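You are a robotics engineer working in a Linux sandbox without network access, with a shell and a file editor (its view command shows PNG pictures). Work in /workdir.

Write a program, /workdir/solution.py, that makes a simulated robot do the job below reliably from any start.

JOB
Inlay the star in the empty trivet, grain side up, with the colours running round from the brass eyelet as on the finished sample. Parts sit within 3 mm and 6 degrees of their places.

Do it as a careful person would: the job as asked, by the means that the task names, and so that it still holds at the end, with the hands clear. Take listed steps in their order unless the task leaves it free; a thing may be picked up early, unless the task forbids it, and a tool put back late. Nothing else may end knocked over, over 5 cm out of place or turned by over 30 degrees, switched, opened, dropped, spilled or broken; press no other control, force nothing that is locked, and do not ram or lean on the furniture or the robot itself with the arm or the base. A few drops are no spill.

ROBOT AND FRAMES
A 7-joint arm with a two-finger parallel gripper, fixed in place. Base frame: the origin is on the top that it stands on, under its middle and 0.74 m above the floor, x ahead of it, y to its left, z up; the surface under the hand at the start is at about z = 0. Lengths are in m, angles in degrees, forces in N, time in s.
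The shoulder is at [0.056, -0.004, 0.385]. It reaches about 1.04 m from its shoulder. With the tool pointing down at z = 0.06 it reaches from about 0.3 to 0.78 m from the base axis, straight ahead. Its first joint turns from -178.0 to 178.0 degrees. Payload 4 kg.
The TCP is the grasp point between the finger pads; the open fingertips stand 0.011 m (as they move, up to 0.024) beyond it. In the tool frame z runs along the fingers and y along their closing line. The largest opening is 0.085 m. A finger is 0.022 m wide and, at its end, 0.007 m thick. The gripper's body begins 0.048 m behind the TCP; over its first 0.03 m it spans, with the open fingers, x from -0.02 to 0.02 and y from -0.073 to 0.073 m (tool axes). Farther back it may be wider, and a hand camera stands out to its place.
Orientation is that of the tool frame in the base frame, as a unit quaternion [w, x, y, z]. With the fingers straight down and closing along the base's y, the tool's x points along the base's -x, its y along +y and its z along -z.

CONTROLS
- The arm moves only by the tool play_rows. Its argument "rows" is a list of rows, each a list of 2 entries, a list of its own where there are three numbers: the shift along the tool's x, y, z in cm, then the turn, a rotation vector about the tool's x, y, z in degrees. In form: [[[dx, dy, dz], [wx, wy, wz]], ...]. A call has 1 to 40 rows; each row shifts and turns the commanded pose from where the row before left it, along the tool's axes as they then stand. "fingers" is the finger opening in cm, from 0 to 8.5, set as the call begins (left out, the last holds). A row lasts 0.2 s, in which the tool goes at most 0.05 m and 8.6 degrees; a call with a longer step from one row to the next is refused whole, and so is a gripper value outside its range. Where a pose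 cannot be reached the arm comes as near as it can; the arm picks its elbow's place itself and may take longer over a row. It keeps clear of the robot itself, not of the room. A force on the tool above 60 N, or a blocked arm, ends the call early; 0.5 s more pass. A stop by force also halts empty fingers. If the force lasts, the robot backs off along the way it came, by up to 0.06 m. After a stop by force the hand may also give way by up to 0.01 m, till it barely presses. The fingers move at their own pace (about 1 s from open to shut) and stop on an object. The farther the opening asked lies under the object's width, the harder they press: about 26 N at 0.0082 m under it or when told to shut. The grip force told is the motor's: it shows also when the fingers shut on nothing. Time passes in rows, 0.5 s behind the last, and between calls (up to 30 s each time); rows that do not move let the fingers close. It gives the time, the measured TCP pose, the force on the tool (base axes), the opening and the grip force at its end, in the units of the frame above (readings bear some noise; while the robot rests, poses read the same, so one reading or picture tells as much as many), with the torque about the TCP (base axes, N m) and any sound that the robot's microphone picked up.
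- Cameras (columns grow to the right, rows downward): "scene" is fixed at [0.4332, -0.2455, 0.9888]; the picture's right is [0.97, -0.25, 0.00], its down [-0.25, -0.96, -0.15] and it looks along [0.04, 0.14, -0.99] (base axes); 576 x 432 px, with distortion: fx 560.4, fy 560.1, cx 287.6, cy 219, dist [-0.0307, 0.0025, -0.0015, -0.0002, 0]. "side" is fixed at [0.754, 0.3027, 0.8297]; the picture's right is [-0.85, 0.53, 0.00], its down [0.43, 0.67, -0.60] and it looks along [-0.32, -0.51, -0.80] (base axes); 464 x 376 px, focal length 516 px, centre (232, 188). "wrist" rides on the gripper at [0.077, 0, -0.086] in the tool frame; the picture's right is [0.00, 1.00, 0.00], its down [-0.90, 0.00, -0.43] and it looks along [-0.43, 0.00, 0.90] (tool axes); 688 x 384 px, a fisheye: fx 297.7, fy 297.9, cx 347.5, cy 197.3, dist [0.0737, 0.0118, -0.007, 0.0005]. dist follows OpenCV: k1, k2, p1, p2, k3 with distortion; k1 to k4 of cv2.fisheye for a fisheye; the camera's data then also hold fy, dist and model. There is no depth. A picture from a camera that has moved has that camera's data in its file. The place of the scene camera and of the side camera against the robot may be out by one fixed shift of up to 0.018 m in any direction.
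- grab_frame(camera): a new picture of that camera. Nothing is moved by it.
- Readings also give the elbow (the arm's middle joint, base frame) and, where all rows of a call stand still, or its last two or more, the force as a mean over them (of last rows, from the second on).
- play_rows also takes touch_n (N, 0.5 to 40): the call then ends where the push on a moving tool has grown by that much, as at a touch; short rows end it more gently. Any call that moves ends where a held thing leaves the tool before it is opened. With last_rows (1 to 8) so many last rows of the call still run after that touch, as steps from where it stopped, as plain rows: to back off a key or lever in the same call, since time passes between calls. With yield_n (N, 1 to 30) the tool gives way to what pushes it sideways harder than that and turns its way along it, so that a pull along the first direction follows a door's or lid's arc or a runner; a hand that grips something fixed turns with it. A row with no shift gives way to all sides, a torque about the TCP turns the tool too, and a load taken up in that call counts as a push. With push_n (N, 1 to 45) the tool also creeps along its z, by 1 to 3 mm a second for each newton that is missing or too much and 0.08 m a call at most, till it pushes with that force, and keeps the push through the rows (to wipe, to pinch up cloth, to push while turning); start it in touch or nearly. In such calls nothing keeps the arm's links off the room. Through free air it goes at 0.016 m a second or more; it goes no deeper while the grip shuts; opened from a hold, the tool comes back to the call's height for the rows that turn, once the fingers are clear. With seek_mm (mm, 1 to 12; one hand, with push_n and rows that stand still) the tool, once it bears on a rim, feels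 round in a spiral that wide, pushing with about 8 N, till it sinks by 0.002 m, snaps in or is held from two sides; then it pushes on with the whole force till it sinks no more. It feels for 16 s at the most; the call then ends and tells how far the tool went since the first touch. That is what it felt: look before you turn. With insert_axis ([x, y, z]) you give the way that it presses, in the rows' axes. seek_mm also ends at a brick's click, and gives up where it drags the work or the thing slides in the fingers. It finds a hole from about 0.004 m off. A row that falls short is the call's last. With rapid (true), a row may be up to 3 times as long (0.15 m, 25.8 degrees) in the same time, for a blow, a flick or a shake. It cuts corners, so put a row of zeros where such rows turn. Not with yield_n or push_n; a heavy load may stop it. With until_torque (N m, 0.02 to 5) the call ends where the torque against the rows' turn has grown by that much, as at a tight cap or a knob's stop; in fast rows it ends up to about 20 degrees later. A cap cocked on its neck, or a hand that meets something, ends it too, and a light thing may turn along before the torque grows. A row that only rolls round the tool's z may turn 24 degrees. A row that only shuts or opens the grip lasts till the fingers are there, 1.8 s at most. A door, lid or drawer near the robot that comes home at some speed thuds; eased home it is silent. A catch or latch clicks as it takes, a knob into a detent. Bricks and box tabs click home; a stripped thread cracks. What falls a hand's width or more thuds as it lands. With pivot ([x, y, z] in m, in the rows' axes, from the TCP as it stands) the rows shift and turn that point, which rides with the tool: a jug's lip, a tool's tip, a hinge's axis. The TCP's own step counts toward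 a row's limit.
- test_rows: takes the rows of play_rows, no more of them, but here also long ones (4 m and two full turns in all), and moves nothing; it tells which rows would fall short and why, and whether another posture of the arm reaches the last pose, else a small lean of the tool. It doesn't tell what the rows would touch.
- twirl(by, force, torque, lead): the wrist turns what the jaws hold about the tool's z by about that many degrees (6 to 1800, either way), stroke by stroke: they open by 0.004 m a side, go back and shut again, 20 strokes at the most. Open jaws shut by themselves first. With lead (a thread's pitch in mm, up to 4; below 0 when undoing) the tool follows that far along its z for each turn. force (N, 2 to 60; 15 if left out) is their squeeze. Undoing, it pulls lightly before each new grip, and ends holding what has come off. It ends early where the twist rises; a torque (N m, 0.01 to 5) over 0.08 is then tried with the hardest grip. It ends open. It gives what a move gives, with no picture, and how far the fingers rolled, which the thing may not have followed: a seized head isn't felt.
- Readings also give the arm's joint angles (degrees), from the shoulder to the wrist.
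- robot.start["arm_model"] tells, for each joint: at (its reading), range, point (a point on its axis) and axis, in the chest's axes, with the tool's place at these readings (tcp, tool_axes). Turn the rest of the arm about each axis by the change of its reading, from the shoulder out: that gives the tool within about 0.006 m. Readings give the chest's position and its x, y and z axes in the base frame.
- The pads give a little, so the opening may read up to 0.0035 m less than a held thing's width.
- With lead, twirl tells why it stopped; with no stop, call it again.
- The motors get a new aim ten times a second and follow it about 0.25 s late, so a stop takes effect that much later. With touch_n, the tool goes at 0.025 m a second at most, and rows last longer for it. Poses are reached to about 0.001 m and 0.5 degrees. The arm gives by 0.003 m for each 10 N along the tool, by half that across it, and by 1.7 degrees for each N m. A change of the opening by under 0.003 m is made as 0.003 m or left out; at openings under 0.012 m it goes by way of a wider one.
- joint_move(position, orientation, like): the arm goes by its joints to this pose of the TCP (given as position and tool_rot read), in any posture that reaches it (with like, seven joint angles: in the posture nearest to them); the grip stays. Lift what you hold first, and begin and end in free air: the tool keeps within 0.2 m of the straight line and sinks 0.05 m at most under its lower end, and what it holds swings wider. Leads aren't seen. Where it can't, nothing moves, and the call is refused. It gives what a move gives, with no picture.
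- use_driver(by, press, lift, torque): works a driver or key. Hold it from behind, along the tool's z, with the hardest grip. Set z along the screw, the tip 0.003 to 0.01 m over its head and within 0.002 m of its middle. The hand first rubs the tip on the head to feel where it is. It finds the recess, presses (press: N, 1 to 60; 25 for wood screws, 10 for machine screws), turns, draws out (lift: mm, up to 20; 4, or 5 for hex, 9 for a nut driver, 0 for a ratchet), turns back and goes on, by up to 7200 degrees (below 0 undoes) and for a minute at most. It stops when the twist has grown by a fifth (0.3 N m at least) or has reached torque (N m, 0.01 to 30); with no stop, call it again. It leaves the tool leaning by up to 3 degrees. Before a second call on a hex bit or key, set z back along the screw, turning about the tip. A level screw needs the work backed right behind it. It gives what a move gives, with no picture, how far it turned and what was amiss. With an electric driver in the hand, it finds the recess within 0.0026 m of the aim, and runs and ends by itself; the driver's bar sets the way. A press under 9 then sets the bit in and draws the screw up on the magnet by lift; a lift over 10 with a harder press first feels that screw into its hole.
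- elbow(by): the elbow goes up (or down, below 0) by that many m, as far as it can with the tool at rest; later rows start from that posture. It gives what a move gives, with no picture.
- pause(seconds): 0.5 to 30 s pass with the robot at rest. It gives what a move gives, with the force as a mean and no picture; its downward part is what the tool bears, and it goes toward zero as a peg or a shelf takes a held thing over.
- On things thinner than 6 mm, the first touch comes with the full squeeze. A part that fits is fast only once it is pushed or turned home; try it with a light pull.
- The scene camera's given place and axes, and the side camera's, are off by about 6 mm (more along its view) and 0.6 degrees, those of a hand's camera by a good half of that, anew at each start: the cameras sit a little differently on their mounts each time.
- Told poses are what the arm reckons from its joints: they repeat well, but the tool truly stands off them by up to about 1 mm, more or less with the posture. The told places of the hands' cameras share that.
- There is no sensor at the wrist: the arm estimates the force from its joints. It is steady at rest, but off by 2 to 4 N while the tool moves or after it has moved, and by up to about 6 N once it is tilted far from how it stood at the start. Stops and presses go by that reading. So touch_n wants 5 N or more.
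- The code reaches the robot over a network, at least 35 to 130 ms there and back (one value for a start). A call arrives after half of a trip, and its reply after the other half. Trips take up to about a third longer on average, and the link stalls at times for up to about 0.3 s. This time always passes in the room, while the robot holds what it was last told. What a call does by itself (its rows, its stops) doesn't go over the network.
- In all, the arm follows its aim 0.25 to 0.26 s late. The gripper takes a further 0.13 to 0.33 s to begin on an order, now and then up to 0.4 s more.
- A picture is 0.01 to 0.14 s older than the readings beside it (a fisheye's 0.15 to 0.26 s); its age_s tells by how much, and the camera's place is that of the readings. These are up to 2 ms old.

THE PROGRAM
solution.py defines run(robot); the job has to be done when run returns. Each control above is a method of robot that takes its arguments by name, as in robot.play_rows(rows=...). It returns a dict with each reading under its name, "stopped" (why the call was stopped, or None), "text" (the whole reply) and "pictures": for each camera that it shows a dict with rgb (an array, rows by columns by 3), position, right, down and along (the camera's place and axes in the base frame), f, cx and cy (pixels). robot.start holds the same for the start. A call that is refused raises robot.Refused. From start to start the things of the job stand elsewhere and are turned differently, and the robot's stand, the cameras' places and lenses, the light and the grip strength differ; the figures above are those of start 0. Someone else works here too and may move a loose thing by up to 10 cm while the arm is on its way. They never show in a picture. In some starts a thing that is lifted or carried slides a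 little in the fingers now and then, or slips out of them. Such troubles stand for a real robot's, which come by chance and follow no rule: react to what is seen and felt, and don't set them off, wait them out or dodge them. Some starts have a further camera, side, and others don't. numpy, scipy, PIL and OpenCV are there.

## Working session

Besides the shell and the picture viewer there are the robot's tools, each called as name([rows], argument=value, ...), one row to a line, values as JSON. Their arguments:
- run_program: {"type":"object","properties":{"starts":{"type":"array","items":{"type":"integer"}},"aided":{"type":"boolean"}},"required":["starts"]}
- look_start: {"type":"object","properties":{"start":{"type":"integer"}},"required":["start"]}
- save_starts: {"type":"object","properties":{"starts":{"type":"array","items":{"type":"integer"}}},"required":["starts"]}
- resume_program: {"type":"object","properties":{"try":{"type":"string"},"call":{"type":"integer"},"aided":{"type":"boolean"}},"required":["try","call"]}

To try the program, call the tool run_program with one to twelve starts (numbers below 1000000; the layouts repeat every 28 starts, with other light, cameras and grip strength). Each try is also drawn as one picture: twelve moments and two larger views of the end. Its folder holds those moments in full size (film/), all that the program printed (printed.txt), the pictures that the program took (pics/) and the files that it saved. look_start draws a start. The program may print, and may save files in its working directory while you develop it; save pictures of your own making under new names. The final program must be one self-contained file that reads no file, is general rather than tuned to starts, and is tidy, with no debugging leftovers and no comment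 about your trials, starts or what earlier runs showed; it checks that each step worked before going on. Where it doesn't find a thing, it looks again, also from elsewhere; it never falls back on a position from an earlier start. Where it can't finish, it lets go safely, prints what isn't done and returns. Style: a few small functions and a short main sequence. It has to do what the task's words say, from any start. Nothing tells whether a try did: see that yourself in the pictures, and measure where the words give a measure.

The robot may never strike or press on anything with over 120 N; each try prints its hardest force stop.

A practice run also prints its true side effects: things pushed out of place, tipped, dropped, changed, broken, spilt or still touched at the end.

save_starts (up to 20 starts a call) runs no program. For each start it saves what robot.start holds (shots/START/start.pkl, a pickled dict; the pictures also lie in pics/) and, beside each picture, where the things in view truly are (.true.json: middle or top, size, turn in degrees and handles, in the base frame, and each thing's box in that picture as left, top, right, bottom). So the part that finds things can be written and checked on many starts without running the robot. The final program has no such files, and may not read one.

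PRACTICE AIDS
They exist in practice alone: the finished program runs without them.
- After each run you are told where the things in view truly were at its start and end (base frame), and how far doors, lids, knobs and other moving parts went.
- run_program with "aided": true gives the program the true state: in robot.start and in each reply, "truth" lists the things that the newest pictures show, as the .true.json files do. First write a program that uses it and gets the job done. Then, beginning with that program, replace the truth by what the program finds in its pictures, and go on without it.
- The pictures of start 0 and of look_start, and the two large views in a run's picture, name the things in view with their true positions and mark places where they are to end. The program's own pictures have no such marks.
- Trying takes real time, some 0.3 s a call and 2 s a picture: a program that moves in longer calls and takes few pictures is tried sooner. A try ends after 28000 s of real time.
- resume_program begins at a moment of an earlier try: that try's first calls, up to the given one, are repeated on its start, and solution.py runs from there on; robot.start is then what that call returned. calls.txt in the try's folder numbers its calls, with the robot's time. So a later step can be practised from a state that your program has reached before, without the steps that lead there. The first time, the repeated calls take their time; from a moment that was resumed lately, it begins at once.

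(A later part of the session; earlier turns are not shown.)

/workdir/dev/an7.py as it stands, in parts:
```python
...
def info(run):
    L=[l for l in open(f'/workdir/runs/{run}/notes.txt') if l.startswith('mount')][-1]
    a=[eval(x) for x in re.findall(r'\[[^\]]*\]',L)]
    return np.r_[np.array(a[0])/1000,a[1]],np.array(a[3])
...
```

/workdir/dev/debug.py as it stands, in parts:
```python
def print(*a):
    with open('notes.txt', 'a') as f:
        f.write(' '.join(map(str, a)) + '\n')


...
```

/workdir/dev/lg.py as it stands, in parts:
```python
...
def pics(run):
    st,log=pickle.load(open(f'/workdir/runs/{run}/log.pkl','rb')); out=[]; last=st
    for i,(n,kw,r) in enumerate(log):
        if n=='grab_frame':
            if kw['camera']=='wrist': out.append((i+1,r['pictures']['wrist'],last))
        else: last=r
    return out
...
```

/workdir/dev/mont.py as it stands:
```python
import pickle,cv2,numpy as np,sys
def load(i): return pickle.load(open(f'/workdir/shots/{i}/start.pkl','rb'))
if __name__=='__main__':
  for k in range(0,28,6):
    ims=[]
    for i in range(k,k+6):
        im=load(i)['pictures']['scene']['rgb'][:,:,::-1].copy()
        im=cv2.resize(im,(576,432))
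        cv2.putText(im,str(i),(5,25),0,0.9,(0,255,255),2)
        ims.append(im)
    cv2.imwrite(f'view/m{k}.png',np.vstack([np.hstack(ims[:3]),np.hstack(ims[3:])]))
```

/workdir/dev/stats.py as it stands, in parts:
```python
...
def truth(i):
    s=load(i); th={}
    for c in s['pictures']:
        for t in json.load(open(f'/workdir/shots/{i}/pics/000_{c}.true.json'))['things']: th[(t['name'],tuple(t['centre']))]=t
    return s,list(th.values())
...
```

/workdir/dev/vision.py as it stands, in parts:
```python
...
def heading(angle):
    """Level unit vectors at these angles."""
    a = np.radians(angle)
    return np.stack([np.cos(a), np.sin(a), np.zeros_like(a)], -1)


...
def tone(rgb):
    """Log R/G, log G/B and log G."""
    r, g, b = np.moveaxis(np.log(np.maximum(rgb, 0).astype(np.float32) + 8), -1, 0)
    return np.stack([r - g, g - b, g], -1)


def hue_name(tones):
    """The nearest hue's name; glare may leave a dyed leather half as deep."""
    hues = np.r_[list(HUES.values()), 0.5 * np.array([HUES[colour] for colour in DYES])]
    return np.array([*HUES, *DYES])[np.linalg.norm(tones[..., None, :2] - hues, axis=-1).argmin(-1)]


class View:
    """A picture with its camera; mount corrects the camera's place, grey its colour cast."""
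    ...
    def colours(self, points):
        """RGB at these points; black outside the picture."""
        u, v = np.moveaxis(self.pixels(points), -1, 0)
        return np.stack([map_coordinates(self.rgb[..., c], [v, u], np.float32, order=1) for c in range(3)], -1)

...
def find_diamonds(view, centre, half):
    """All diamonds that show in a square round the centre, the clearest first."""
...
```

View /workdir/start0/pics/000_scene.png

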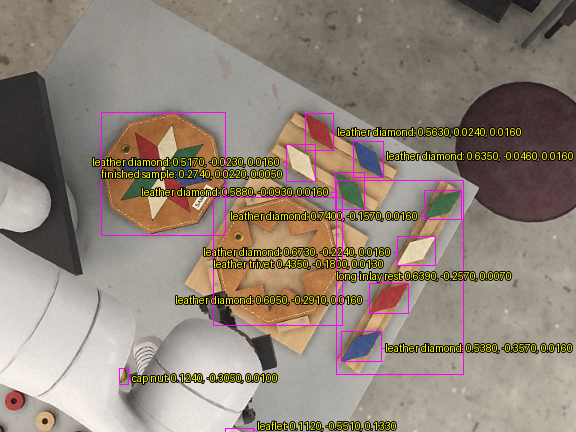

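```bash
cd /workdir; ls dev runs; cat dev/summ.py; cat dev/t_find2.py; cat dev/lg.py; cat dev/an7.py; cat dev/rep.py
```

```text
dev:
act.py
act_old.py
act_v2.py
an1.py
an10.py
an2.py
an3.py
an4.py
an5.py
an6.py
an7.py
an8.py
an9.py
ba.py
base.py
build.sh
calls.py
col.py
crop.py
debug.py
drop.py
exp1.py
geo.py
lg.py
logm.py
mc1.py
mont.py
notes.txt
prof.py
rep.py
stats.py
summ.py
t_find.py
t_find2.py
vision.py
vision_old.py
vision_v2.py

runs:
003_start2
004_start0
005_start0
006_start0
007_start0
008_start0
009_start1
010_start1
011_start3
012_start1
012_start17
012_start2
012_start23
012_start6
012_start9
013_start4
013_start9
014_start2
014_start4
import sys,glob,re,numpy as np
lo=int(sys.argv[1]); hi=int(sys.argv[2]) if len(sys.argv)>2 else 999
for d in sorted(glob.glob('/workdir/runs/*_start*')):
    n=int(d.split('/')[-1].split('_')[0])
    if not lo<=n<=hi: continue
    L=open(d+'/notes.txt').read().splitlines()
    g=lambda k:[l for l in L if l.strip().startswith(k)]
    print('==',d.split('/')[-1],[l[:40] for l in L[-2:]], 'lean',[l.split('lean ')[1].split()[0] for l in g('pick') if 'lean 0' not in l],'down',[round(float(l.split()[1]),1) for l in g('down')],'looks',len(g('error')))
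    out=[];pic=0
    r=lambda s:re.sub(r'-?\d+\.\d+',lambda m:str(round(float(m.group()))),s).replace(', ',',')
    for l in L:
        s=l.strip()
        if s.startswith('pic '): pic=s.split()[1]
        elif s.startswith('SLOT'): out.append(['  '+s.split()[1]+'.'+s.split()[3]])
        elif not out:
            if s.startswith('Trouble'): print('  ',s[:80])
        elif s.startswith('DROP'): out[-1].append('drop-'+s.split()[1])
        elif s.startswith('Trouble') and 'test drop' not in s: out[-1].append(f'p{pic} !'+s[9:60])
        elif s.startswith('top'): top=s
        elif s.startswith('MISSED'):
            m=re.match(r'top (\S+) tilt (\[.*?\]) held up (\S+)',top); out[-1].append(f'p{pic} miss z{float(m[1])*1000:.0f} t{r(m[2])} up{r(m[3])}')
        elif s.startswith('SLIDE'):
            m=re.match(r'SLIDE (\S+) at .* by (\[.*?\]) to .* tilt (\[.*?\])',s); out[-1].append(f'p{pic} SLIDE {m[1]} {r(m[2])} t{r(m[3])}')
        elif s.startswith('PROUD'): out[-1].append(f'p{pic} '+r(s))
    for o in out:
        if len(o)>1 and not (len(o)==2 and o[1].startswith('drop')): print(' | '.join(o)[:700])
import sys,time; sys.path.insert(0,'/workdir')
import solution as S
from solution import *
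from stats import truth
S.note=lambda *a:None
for i in range(int(sys.argv[1]),int(sys.argv[2])):
    s,th=truth(i); th=th+truth(i%28)[1]; tv=[t for t in th if 'trivet' in t['name']]; o=f'{i}'
    for c,p in s['pictures'].items():
        t0=time.time(); v=View(p); e=empty_trivet([v]); o+=f' | {c} '+('-' if e is None else "notruth" if not tv else f'{apart(e,np.array(tv[0]["centre"]))*1000:.0f}')
        o+=' n%d'%len(find_stars(v,0.45*heading(0),.65))
        for q in sight_stars(v,0.45*heading(0),.6): o+=' '+''.join((x or '?')[0] if x!='grey' else 'y' for x in read_star(v,q))
    print(o,round(time.time()-t0,1))
import pickle,sys,cv2,numpy as np
sys.path.insert(0,'/workdir')
def pics(run):
    st,log=pickle.load(open(f'/workdir/runs/{run}/log.pkl','rb')); out=[]; last=st
    for i,(n,kw,r) in enumerate(log):
        if n=='grab_frame':
            if kw['camera']=='wrist': out.append((i+1,r['pictures']['wrist'],last))
        else: last=r
    return out
if __name__=='__main__':
    P=pics(sys.argv[1]); idx=eval(sys.argv[2]); sc=float(sys.argv[3]); cols=int(sys.argv[4]); crop=len(sys.argv)>5; ims=[]
    for i in idx:
        im=P[i][1]['rgb'][:,:,::-1]
        if crop: im=im[70:330,200:500]
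        im=cv2.resize(im,None,fx=sc,fy=sc,interpolation=cv2.INTER_CUBIC); cv2.putText(im,f'{i} c{P[i][0]}',(5,20),0,.6,(0,255,255),2); ims.append(im)
    while len(ims)%cols: ims.append(ims[0]*0)
    cv2.imwrite('/workdir/view/l.png',np.vstack([np.hstack(ims[i:i+cols]) for i in range(0,len(ims),cols)])); print(len(P))
import numpy as np, cv2, pickle, re
from lg import pics
def note(*a): pass
exec(open('vision.py').read())
def info(run):
    L=[l for l in open(f'/workdir/runs/{run}/notes.txt') if l.startswith('mount')][-1]
    a=[eval(x) for x in re.findall(r'\[[^\]]*\]',L)]
    return np.r_[np.array(a[0])/1000,a[1]],np.array(a[3])
if __name__=='__main__':
    np.set_printoptions(precision=2,suppress=True,linewidth=150)
    for run,i,pose in (('012_start23',31,[.4537,-.1855,.018,247]),('012_start23',32,[.4537,-.1865,.018,247]),('012_start23',36,[.4531,-.187,.018,247]),('012_start9',24,[.521,-.0927,.018,172.9])):
        m,g=info(run); v=View(pics(run)[i][1],m,g); pose=np.r_[pose,0,0]
        P=placed(pose,np.array([[x,0,0] for x in (-.03,-.015,0,.015,.03)]))
        print(run,i,g,v.colours(P).round().tolist(),'\n',v.tones(P).round(2).tolist(),hue_name(v.tones(P)))
        print('  floor/rim',v.tones(placed(pose,np.array([[-.07,0,0],[.03,.03,0]]))).round(2).tolist(), 'own median',View(v.picture).grey)
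import sys,re,pickle,glob,os,numpy as np
from lg import pics
from an7 import info
def collect(runs):
    D=[]
    for run in runs:
        m,g=info(run); P=pics(run); L=open(f'/workdir/runs/{run}/notes.txt').read().splitlines(); grp=0
        for i,l in enumerate(L):
            s=l.strip()
            if s.startswith('pic '): k=int(s.split()[1])
            if s.startswith('pick'): skew=float(s.split()[-1]); grp+=1
            if s.startswith(('fit','star')):
                kind='star' if s.startswith('star') else 'hand' if L[i+1].strip().startswith('inhand') else 'laid' if L[i+1].strip().startswith('LAID') else 'pick'
                p=np.array(eval(re.search(r'\[.*?\]',s).group())); p[:3]/=1000; p=np.r_[p,0,0][:6]
                if kind=='star' and not (L[i-1].strip().startswith('inhand') or (grp and L[i-1].strip().startswith('pic ') and P[k][1]['position'][2]<.25)): continue
                D.append(dict(run=run,k=k,kind=kind,colour=s.split()[1],pose=p,skew=skew if grp else 0,grp=grp,pic=P[k][1],last=P[k][2],m=m,g=g))
    return D
```

```bash
cd /workdir/dev; cat > an11.py <<'EOF'
import numpy as np, pickle, json, sys
def note(*a): pass
exec(open('vision.py').read())
from stats import truth
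np.set_printoptions(precision=2,suppress=True,linewidth=170)
rows=[]
for i in range(40):
    s,th=truth(i)
    for c,p in s['pictures'].items():
        v=View(p)
        rgb=v.rgb.reshape(-1,3).astype(np.float32)[::7]
        t=tone(rgb)-v.grey
        n=hue_name(t)
        g=rgb[n=='grey']; w=rgb[n=='wood']
        cr=[q for q in find_diamonds(v,0.45*heading(0)+[0,0,.018],.5) if q.colour=='cream' and q.score>.15] if c=='wrist' else []
        if c=='wrist': print(i,c,'med',int(np.exp(v.grey[2])-8),'grey p90,99',np.percentile(g[:,1],[90,99]).astype(int),'wood G,B p99',np.percentile(w[:,1:],99,axis=0).astype(int) if len(w) else None,[v.colours(q.pose[None,:3]).astype(int)[0].tolist() for q in cr[:2]])
EOF
timeout 500 python3 an11.py
```

```text
0 wrist med 172 grey p90,99 [207 229] wood G,B p99 [201 163] [[222, 215, 190], [219, 211, 188]]
1 wrist med 135 grey p90,99 [152 157] wood G,B p99 [156 126] [[172, 168, 150], [175, 170, 152]]
2 wrist med 187 grey p90,99 [236 249] wood G,B p99 [206 171] [[232, 228, 213], [237, 235, 219]]
3 wrist med 149 grey p90,99 [188 197] wood G,B p99 [160 112] [[187, 175, 136], [194, 182, 143]]
4 wrist med 188 grey p90,99 [209 226] wood G,B p99 [205 158] [[210, 201, 172], [210, 199, 169]]
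5 wrist med 151 grey p90,99 [205 212] wood G,B p99 [164 127] [[194, 179, 153], [192, 177, 150]]
6 wrist med 171 grey p90,99 [205 209] wood G,B p99 [189 149] [[207, 208, 180], [205, 206, 178]]
7 wrist med 169 grey p90,99 [202 216] wood G,B p99 [202 155] [[232, 219, 183], [241, 230, 199]]
8 wrist med 163 grey p90,99 [201 208] wood G,B p99 [198 155] [[226, 217, 193]]
9 wrist med 145 grey p90,99 [181 192] wood G,B p99 [177 148] [[209, 192, 180], [217, 199, 187]]
10 wrist med 160 grey p90,99 [198 207] wood G,B p99 [192 149] [[220, 207, 180], [213, 200, 171]]
11 wrist med 157 grey p90,99 [200 208] wood G,B p99 [172 131] [[219, 197, 165], [217, 197, 164]]
12 wrist med 141 grey p90,99 [173 185] wood G,B p99 [190 143] [[227, 213, 178], [228, 215, 185]]
13 wrist med 149 grey p90,99 [192 201] wood G,B p99 [191 147] [[228, 217, 193]]
14 wrist med 165 grey p90,99 [214 225] wood G,B p99 [198 154] []
15 wrist med 154 grey p90,99 [182 203] wood G,B p99 [196 150] [[234, 219, 189]]
16 wrist med 187 grey p90,99 [234 245] wood G,B p99 [218 170] [[254, 241, 213]]
17 wrist med 148 grey p90,99 [195 209] wood G,B p99 [182 142] [[215, 192, 163], [225, 203, 173]]
18 wrist med 184 grey p90,99 [214 227] wood G,B p99 [210 162] [[231, 218, 189], [230, 217, 187]]
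19 wrist med 177 grey p90,99 [228 255] wood G,B p99 [219 171] [[254, 245, 211], [254, 254, 226]]
20 wrist med 163 grey p90,99 [216 227] wood G,B p99 [202 168] [[227, 218, 194], [244, 235, 215]]
21 wrist med 168 grey p90,99 [211 221] wood G,B p99 [204 160] [[241, 226, 194], [247, 234, 206]]
22 wrist med 152 grey p90,99 [183 196] wood G,B p99 [190 160] [[203, 199, 184], [205, 200, 182]]
23 wrist med 215 grey p90,99 [255 255] wood G,B p99 [236 195] [[255, 254, 234], [254, 252, 233]]
24 wrist med 123 grey p90,99 [171 181] wood G,B p99 [179 140] [[195, 187, 159], [202, 196, 172]]
25 wrist med 100 grey p90,99 [146 159] wood G,B p99 [151 113] [[190, 178, 153], [181, 169, 148]]
26 wrist med 145 grey p90,99 [195 207] wood G,B p99 [198 154] [[227, 217, 192], [224, 215, 190]]
27 wrist med 165 grey p90,99 [204 228] wood G,B p99 [189 145] [[203, 190, 161], [200, 187, 157]]
28 wrist med 165 grey p90,99 [216 227] wood G,B p99 [198 158] [[226, 217, 190]]
29 wrist med 171 grey p90,99 [206 237] wood G,B p99 [201 161] [[232, 223, 200], [233, 224, 201]]
30 wrist med 131 grey p90,99 [178 208] wood G,B p99 [175 139] [[196, 186, 165], [197, 188, 166]]
31 wrist med 185 grey p90,99 [229 239] wood G,B p99 [215 163] [[247, 234, 198], [245, 233, 199]]
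32 wrist med 180 grey p90,99 [222 235] wood G,B p99 [197 153] [[217, 201, 171], [219, 202, 172]]
33 wrist med 155 grey p90,99 [206 217] wood G,B p99 [203 163] [[222, 221, 196], [222, 220, 195]]
34 wrist med 183 grey p90,99 [210 218] wood G,B p99 [208 168] [[229, 231, 213], [232, 236, 223]]
35 wrist med 165 grey p90,99 [205 225] wood G,B p99 [197 156] []
36 wrist med 149 grey p90,99 [181 189] wood G,B p99 [167 134] [[196, 186, 163], [202, 193, 171]]
37 wrist med 188 grey p90,99 [216 239] wood G,B p99 [217 157] [[249, 233, 195], [248, 232, 194]]
38 wrist med 185 grey p90,99 [251 255] wood G,B p99 [214 160] [[254, 243, 201]]
39 wrist med 163 grey p90,99 [218 228] wood G,B p99 [220 169] [[250, 234, 200], [254, 241, 207]]
```

```bash
cd /workdir/dev; cat > an12.py <<'EOF'
import numpy as np, glob
from lg import pics
from an7 import info
def note(*a): pass
exec(open('vision.py').read())
for run in ('012_start1','012_start2','012_start6','012_start9','012_start17','012_start23','014_start4','011_start3'):
    m,g=info(run); P=pics(run); out=[]
    for k in range(0,len(P),max(1,len(P)//12)):
        rgb=P[k][1]['rgb'].reshape(-1,3).astype(np.float32)[::5]; t=tone(rgb)-g; n=hue_name(t); G=rgb[(n=='grey')&(rgb[:,1]>90)][:,1]
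        out.append('%d/%d'%tuple(np.percentile(G,[50,95])) if len(G)>100 else '-')
    print(run,int(np.exp(g[2])-8),' '.join(out))
EOF
python3 an12.py
```

```text
Traceback (most recent call last):
  File "/workdir/dev/an12.py", line 7, in <module>
    m,g=info(run); P=pics(run); out=[]
        ~~~~^^^^^
  File "/workdir/dev/an7.py", line 6, in info
    L=[l for l in open(f'/workdir/runs/{run}/notes.txt') if l.startswith('mount')][-1]
                  ~~~~^^^^^^^^^^^^^^^^^^^^^^^^^^^^^^^^^^
FileNotFoundError: [Errno 2] No such file or directory: '/workdir/runs/012_start1/notes.txt'
```

```bash
cd /workdir/dev; sed -i "s/'012_start1',//" an12.py; python3 an12.py; ls ../runs/012_start1; cat ../runs/012_start9/notes.txt | sed -n 1,110p | cut -c1-170
```

```text
012_start2 200 210/240 211/231 203/233 173/203 158/203 213/233 195/213 189/206 204/227 202/228 189/214 175/204 185/208
012_start6 154 177/223 189/209 187/235 186/200 188/241 187/232 187/215 184/211 187/207 172/212 176/198 173/203 181/206
calls.txt
film
film.png
log.pkl
pics
printed.txt
solution.pyTraceback (most recent call last):
  File "/workdir/dev/an12.py", line 7, in <module>
    m,g=info(run); P=pics(run); out=[]
        ~~~~^^^^^
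  File "/workdir/dev/an7.py", line 6, in info
    L=[l for l in open(f'/workdir/runs/{run}/notes.txt') if l.startswith('mount')][-1]
                  ~~~~^^^^^^^^^^^^^^^^^^^^^^^^^^^^^^^^^^
FileNotFoundError: [Errno 2] No such file or directory: '/workdir/runs/012_start9/notes.txt'
cat: ../runs/012_start9/notes.txt: No such file or directory
```

```bash
cd /workdir; sed -n 1,100p runs/012_start17/notes.txt | cut -c1-170; sed -n 1,70p runs/012_start17/calls.txt | cut -c1-120
```

```text
   star [433.21, 340.97, 33.35, 0.13] [28.0, 28.0, 28.0, 28.0]
   star [437.97, 330.84, 16.7, -0.45] [28.0, 28.0, 28.0, 27.0]
   star [435.28, 330.86, 16.15, -0.39] [28.0, 28.0, 28.0, 27.0]
   star [435.73, 328.88, 14.79, -0.39] [28.0, 28.0, 28.0, 28.0]
   star [435.73, 328.88, 14.79, -0.39] [28.0, 28.0, 28.0, 28.0]
   star [435.73, 328.88, 14.79, -0.39] [28.0, 28.0, 28.0, 28.0]
   star [437.51, 327.92, 14.4, -0.42] [28.0, 28.0, 28.0, 26.0]
   star [438.2, 330.63, 14.48, -0.46] [26.0, 25.0, 24.0, 27.0]
mount [-2.02, 2.11, -3.15] [0.2871, 0.148, 0.0513] res [0.6489, 0.8388, 0.2743, 0.2743, 0.2743, 0.6671, 0.2872] grey [0.08, 0.06, 5.06]
trivet [0.4369, 0.3298, 0.018, 179.5814, 0.0, 0.0]
   star [437.4, 330.54, 17.46, 179.55] [14.0, 21.0, 14.0, 21.0]
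finger 0.0169 0.0175 0.0228
   star [436.26, 330.8, 20.22, -0.46] [28.0, 28.0, 28.0, 28.0]
  sample [0.4363, 0.3308, 0.0202, 179.5366] ('wood', 'wood', 'wood', 'wood', 'wood', 'wood', 'wood', 'wood')
   star [436.82, 330.76, 19.47, -0.35] [28.0, 28.0, 28.0, 28.0]
   star [172.11, 474.48, 12.54, 8.71] [22.0, 16.0, 12.0, 14.0]
  sample [0.4368, 0.3308, 0.0195, 179.647] ('wood', 'wood', 'wood', 'wood', 'wood', 'wood', 'wood', 'wood')
  sample [0.1721, 0.4745, 0.0125, 188.7105] ('blue', 'green', 'cream', 'red', 'blue', 'green', 'cream', 'red')
   star [433.16, 341.03, 33.23, 0.12] [18.0, 21.0, 20.0, 19.0]
   star [447.88, 337.13, 38.23, 0.57] [13.0, 24.0, 25.0, 14.0]
   star [168.82, 473.5, 19.02, 9.86] [1.0, 4.0, 1.0, 0.0]
  sample [0.4479, 0.3371, 0.0382, 180.5664] ('wood', 'wood', 'wood', 'wood', 'wood', 'wood', 'wood', 'wood')
   err [-2.09, 0.02, 1.28] j [62.3, -25.1, -64.2]
   star [176.7, 462.37, 15.9, 8.89] [15.0, 8.0, 0.0, 0.0]
   star [433.06, 341.01, 32.96, 0.15] [28.0, 28.0, 28.0, 28.0]
   star [165.07, 483.28, 23.21, 9.27] [28.0, 23.0, 14.0, 14.0]
  sample [0.4331, 0.341, 0.033, 180.1505] ('wood', 'wood', 'wood', 'wood', 'wood', 'wood', 'wood', 'wood')
  sample [0.1651, 0.4833, 0.0232, 189.2723] ('blue', 'green', 'cream', 'red', 'blue', 'green', 'cream', 'red')
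   err [-0.78, -1.22, -1.12] j [-3.5, 4.3, 5.8]
   star [436.31, 329.18, 18.2, 179.55] [28.0, 28.0, 28.0, 28.0]
   red [0.6143, 0.3372, 0.018] 60.0 2.21
   green [0.4863, 0.5032, 0.018] 162.0 1.77
   green [0.6303, 0.5232, 0.018] 60.0 1.54
   blue [0.6063, 0.2432, 0.018] 60.0 1.24
   red [0.1843, -0.0808, 0.018] 66.0 0.6986
   blue [0.4943, 0.5672, 0.018] 162.0 1.36
   red [0.3043, -0.0828, 0.018] 66.0 0.4681
   cream [0.6243, 0.4312, 0.018] 60.0 1.26
   cream [0.3883, 0.0172, 0.018] 108.0 0.1245
   red [0.3883, 0.5672, 0.018] 156.0 1.63
   cream [0.3883, 0.5032, 0.018] 156.0 1.17
SLOT 0 try 0 t 86.1
pick blue [0.6063, 0.2432, 0.018] yaw 262.5 lean 0 skew 22.5
   fit blue [608.93, 242.25, 18.74, 62.65, -0.17, 0.2] [9.0, 9.0, 9.0, 9.0]
   fit blue [608.99, 242.27, 19.14, 63.05, 1.9, -1.38] [8.0, 9.0, 9.0, 9.0]
  top 0.0191 held up 0.6 gap 0.032 27.4 j [-10.0, 13.3, 52.4]
   fit blue [395.92, 312.42, 43.24, 224.82, 0.0, 1.19] [7.0, 8.0, 9.0, 8.0]
  inhand [1.14, 0.64, -0.01] [0.27, 0.0, 1.19]
   star [436.38, 328.67, 17.74, 179.53] [17.0, 18.0, 17.0, 28.0]
  error [0.02, -0.12, -16.49] -0.2881 -1.19
   fit blue [395.95, 312.85, 26.24, 224.16, 0.0, 0.96] [7.0, 8.0, 9.0, 7.0]
  inhand [1.25, 0.71, -0.01] [-0.0997, 0.0, 0.9594]
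   star [436.4, 328.64, 17.48, 179.55] [16.0, 16.0, 16.0, 27.0]
  error [0.017, -0.576, 0.2484] 0.3844 -0.9594
  down 0.0516 [-0.4, -0.4, 1.5]
   star [436.54, 328.44, 17.87, 179.74] [28.0, 28.0, 28.0, 28.0]
   fit blue [395.76, 311.95, 17.87, 201.41, 0.0, 0.0] [0.0, 9.0, 9.0, 9.0]
  LAID blue [-0.4321, -0.1708, -0.8328]
  FLUSH 0.3016
   star [436.45, 328.79, 17.93, 179.73] [28.0, 28.0, 28.0, 28.0]
   fit blue [394.83, 311.85, 17.93, 201.96, 0.0, 0.0] [9.0, 9.0, 9.0, 9.0]
  LAID blue [0.5134, -0.067, -0.2697]
SLOT 1 try 0 t 154.3
pick green [0.4863, 0.5032, 0.018] yaw 139.5 lean 0 skew -22.5
   fit green [487.53, 503.57, 19.36, 158.71, -0.34, -0.06] [9.0, 9.0, 9.0, 9.0]
   fit green [486.95, 502.68, 18.76, 158.7, -2.27, -0.44] [9.0, 9.0, 9.0, 9.0]
  top 0.0188 held up -0.1 gap 0.032 27.4 j [25.3, -28.3, -79.3]
   fit green [419.92, 286.99, 43.36, 224.59, 0.0, 0.82] [3.0, 9.0, 8.0, 8.0]
  inhand [-0.4623, 0.9472, 0.0009] [-0.1427, 0.0, 0.8236]
   star [436.7, 328.13, 17.76, 179.73] [17.0, 18.0, 17.0, 28.0]
  error [-0.1, 0.92, -16.61] 0.1462 -0.8236
   fit green [419.71, 287.9, 26.76, 224.94, 0.0, -0.46] [2.0, 9.0, 9.0, 6.0]
  inhand [-0.39, 1.0, 0.0] [0.0697, 0.0, -0.4649]
   star [436.67, 327.95, 17.93, 179.7] [15.0, 16.0, 16.0, 27.0]
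  error [0.0509, -0.1664, 0.1665] -0.2395 0.4649
  down 0.3335 [-1.2, -0.3, 1.8]
   star [436.3, 328.63, 17.96, 179.74] [28.0, 28.0, 28.0, 28.0]
   fit blue [394.53, 311.66, 17.96, 202.15, 0.0, 0.0] [9.0, 8.0, 9.0, 9.0]
  LAID blue [0.6599, -0.0989, -0.0933]
   fit green [419.44, 287.77, 17.96, 246.41, 0.0, 0.0] [9.0, 9.0, 7.0, 9.0]
  LAID green [-0.2285, 0.2639, -0.8312]
  FLUSH 0.1071
   err [-0.9515, -0.92, -0.8158] j [-1.1, 0.9, 3.4]
   star [436.49, 328.65, 17.88, 179.73] [28.0, 28.0, 28.0, 28.0]
   fit blue [394.72, 311.59, 17.88, 202.05, 0.0, 0.0] [9.0, 9.0, 9.0, 9.0]
  LAID blue [0.6931, -0.0116, -0.1862]
   fit green [419.1, 286.95, 17.88, 246.79, 0.0, 0.0] [9.0, 9.0, 9.0, 9.0]
  LAID green [0.7607, 0.0999, -0.446]
SLOT 2 try 0 t 205.6
pick cream [0.3883, 0.5032, 0.018] yaw 133.5 lean 0 skew -22.5
   fit cream [388.7, 500.42, 20.78, 158.59, -1.17, -0.41] [9.0, 9.0, 9.0, 9.0]
   fit cream [388.15, 500.36, 18.96, 158.94, -3.79, -2.29] [8.0, 9.0, 9.0, 9.0]
  top 0.019 held up -0.0 gap 0.032 27.4 j [21.7, -27.1, -82.8]
   err [1.4, 0.13, 0.36] j [-14.3, 22.3, 35.0]
   fit cream [455.69, 286.92, 44.36, 269.92, 0.0, -0.12] [5.0, 9.0, 5.0, 9.0]
  inhand [-0.7593, 0.9943, 0.0014] [0.1851, 0.0, -0.1156]
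   star [436.87, 328.38, 17.82, 179.75] [18.0, 17.0, 28.0, 17.0]
  error [-2.3, 1.08, -17.55] -0.1669 0.1156
   fit cream [453.22, 287.79, 26.16, 269.99, 0.0, -0.33] [6.0, 9.0, 7.0, 9.0]
  inhand [-0.6882, 0.7227, 0.0013] [0.4272, 0.0, -0.3306]
1 1.2 s play_rows
2 5.7 s play_rows
3 5.7 s grab_frame
4 12.3 s play_rows
5 12.4 s grab_frame
6 15.8 s play_rows
7 15.8 s grab_frame
8 20.2 s play_rows
9 20.2 s grab_frame
10 24.6 s play_rows
11 24.6 s grab_frame
12 28.5 s play_rows
13 30.0 s play_rows
14 33.1 s play_rows
15 34.2 s pause
16 35.9 s play_rows
17 37.5 s play_rows
18 37.5 s grab_frame
19 43.1 s play_rows
20 43.1 s grab_frame
21 49.7 s play_rows
22 49.8 s grab_frame
23 49.8 s grab_frame
24 49.9 s grab_frame
25 58.5 s play_rows
26 58.6 s grab_frame
27 65.1 s play_rows
28 65.2 s grab_frame
29 65.2 s grab_frame
30 65.3 s grab_frame
31 73.8 s play_rows
32 73.9 s grab_frame
33 79.5 s play_rows
34 79.5 s grab_frame
35 86.1 s play_rows
36 86.2 s grab_frame
37 86.2 s grab_frame
38 86.4 s grab_frame
39 109.8 s play_rows
40 112.0 s play_rows
41 112.0 s grab_frame
42 114.4 s play_rows
43 117.6 s play_rows
44 118.7 s pause
45 120.4 s play_rows
46 121.2 s play_rows
47 123.7 s play_rows
48 123.8 s grab_frame
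49 126.1 s play_rows
50 128.2 s play_rows
51 129.1 s play_rows
52 130.5 s play_rows
53 133.0 s play_rows
54 133.1 s grab_frame
55 134.9 s play_rows
56 134.9 s grab_frame
57 137.0 s play_rows
58 138.1 s play_rows
59 141.1 s play_rows
60 141.1 s grab_frame
61 143.7 s play_rows
62 146.7 s play_rows
63 147.7 s pause
64 149.5 s play_rows
65 150.8 s play_rows
66 151.6 s play_rows
67 154.3 s play_rows
68 154.4 s grab_frame
69 159.2 s play_rows
70 161.3 s play_rows
```

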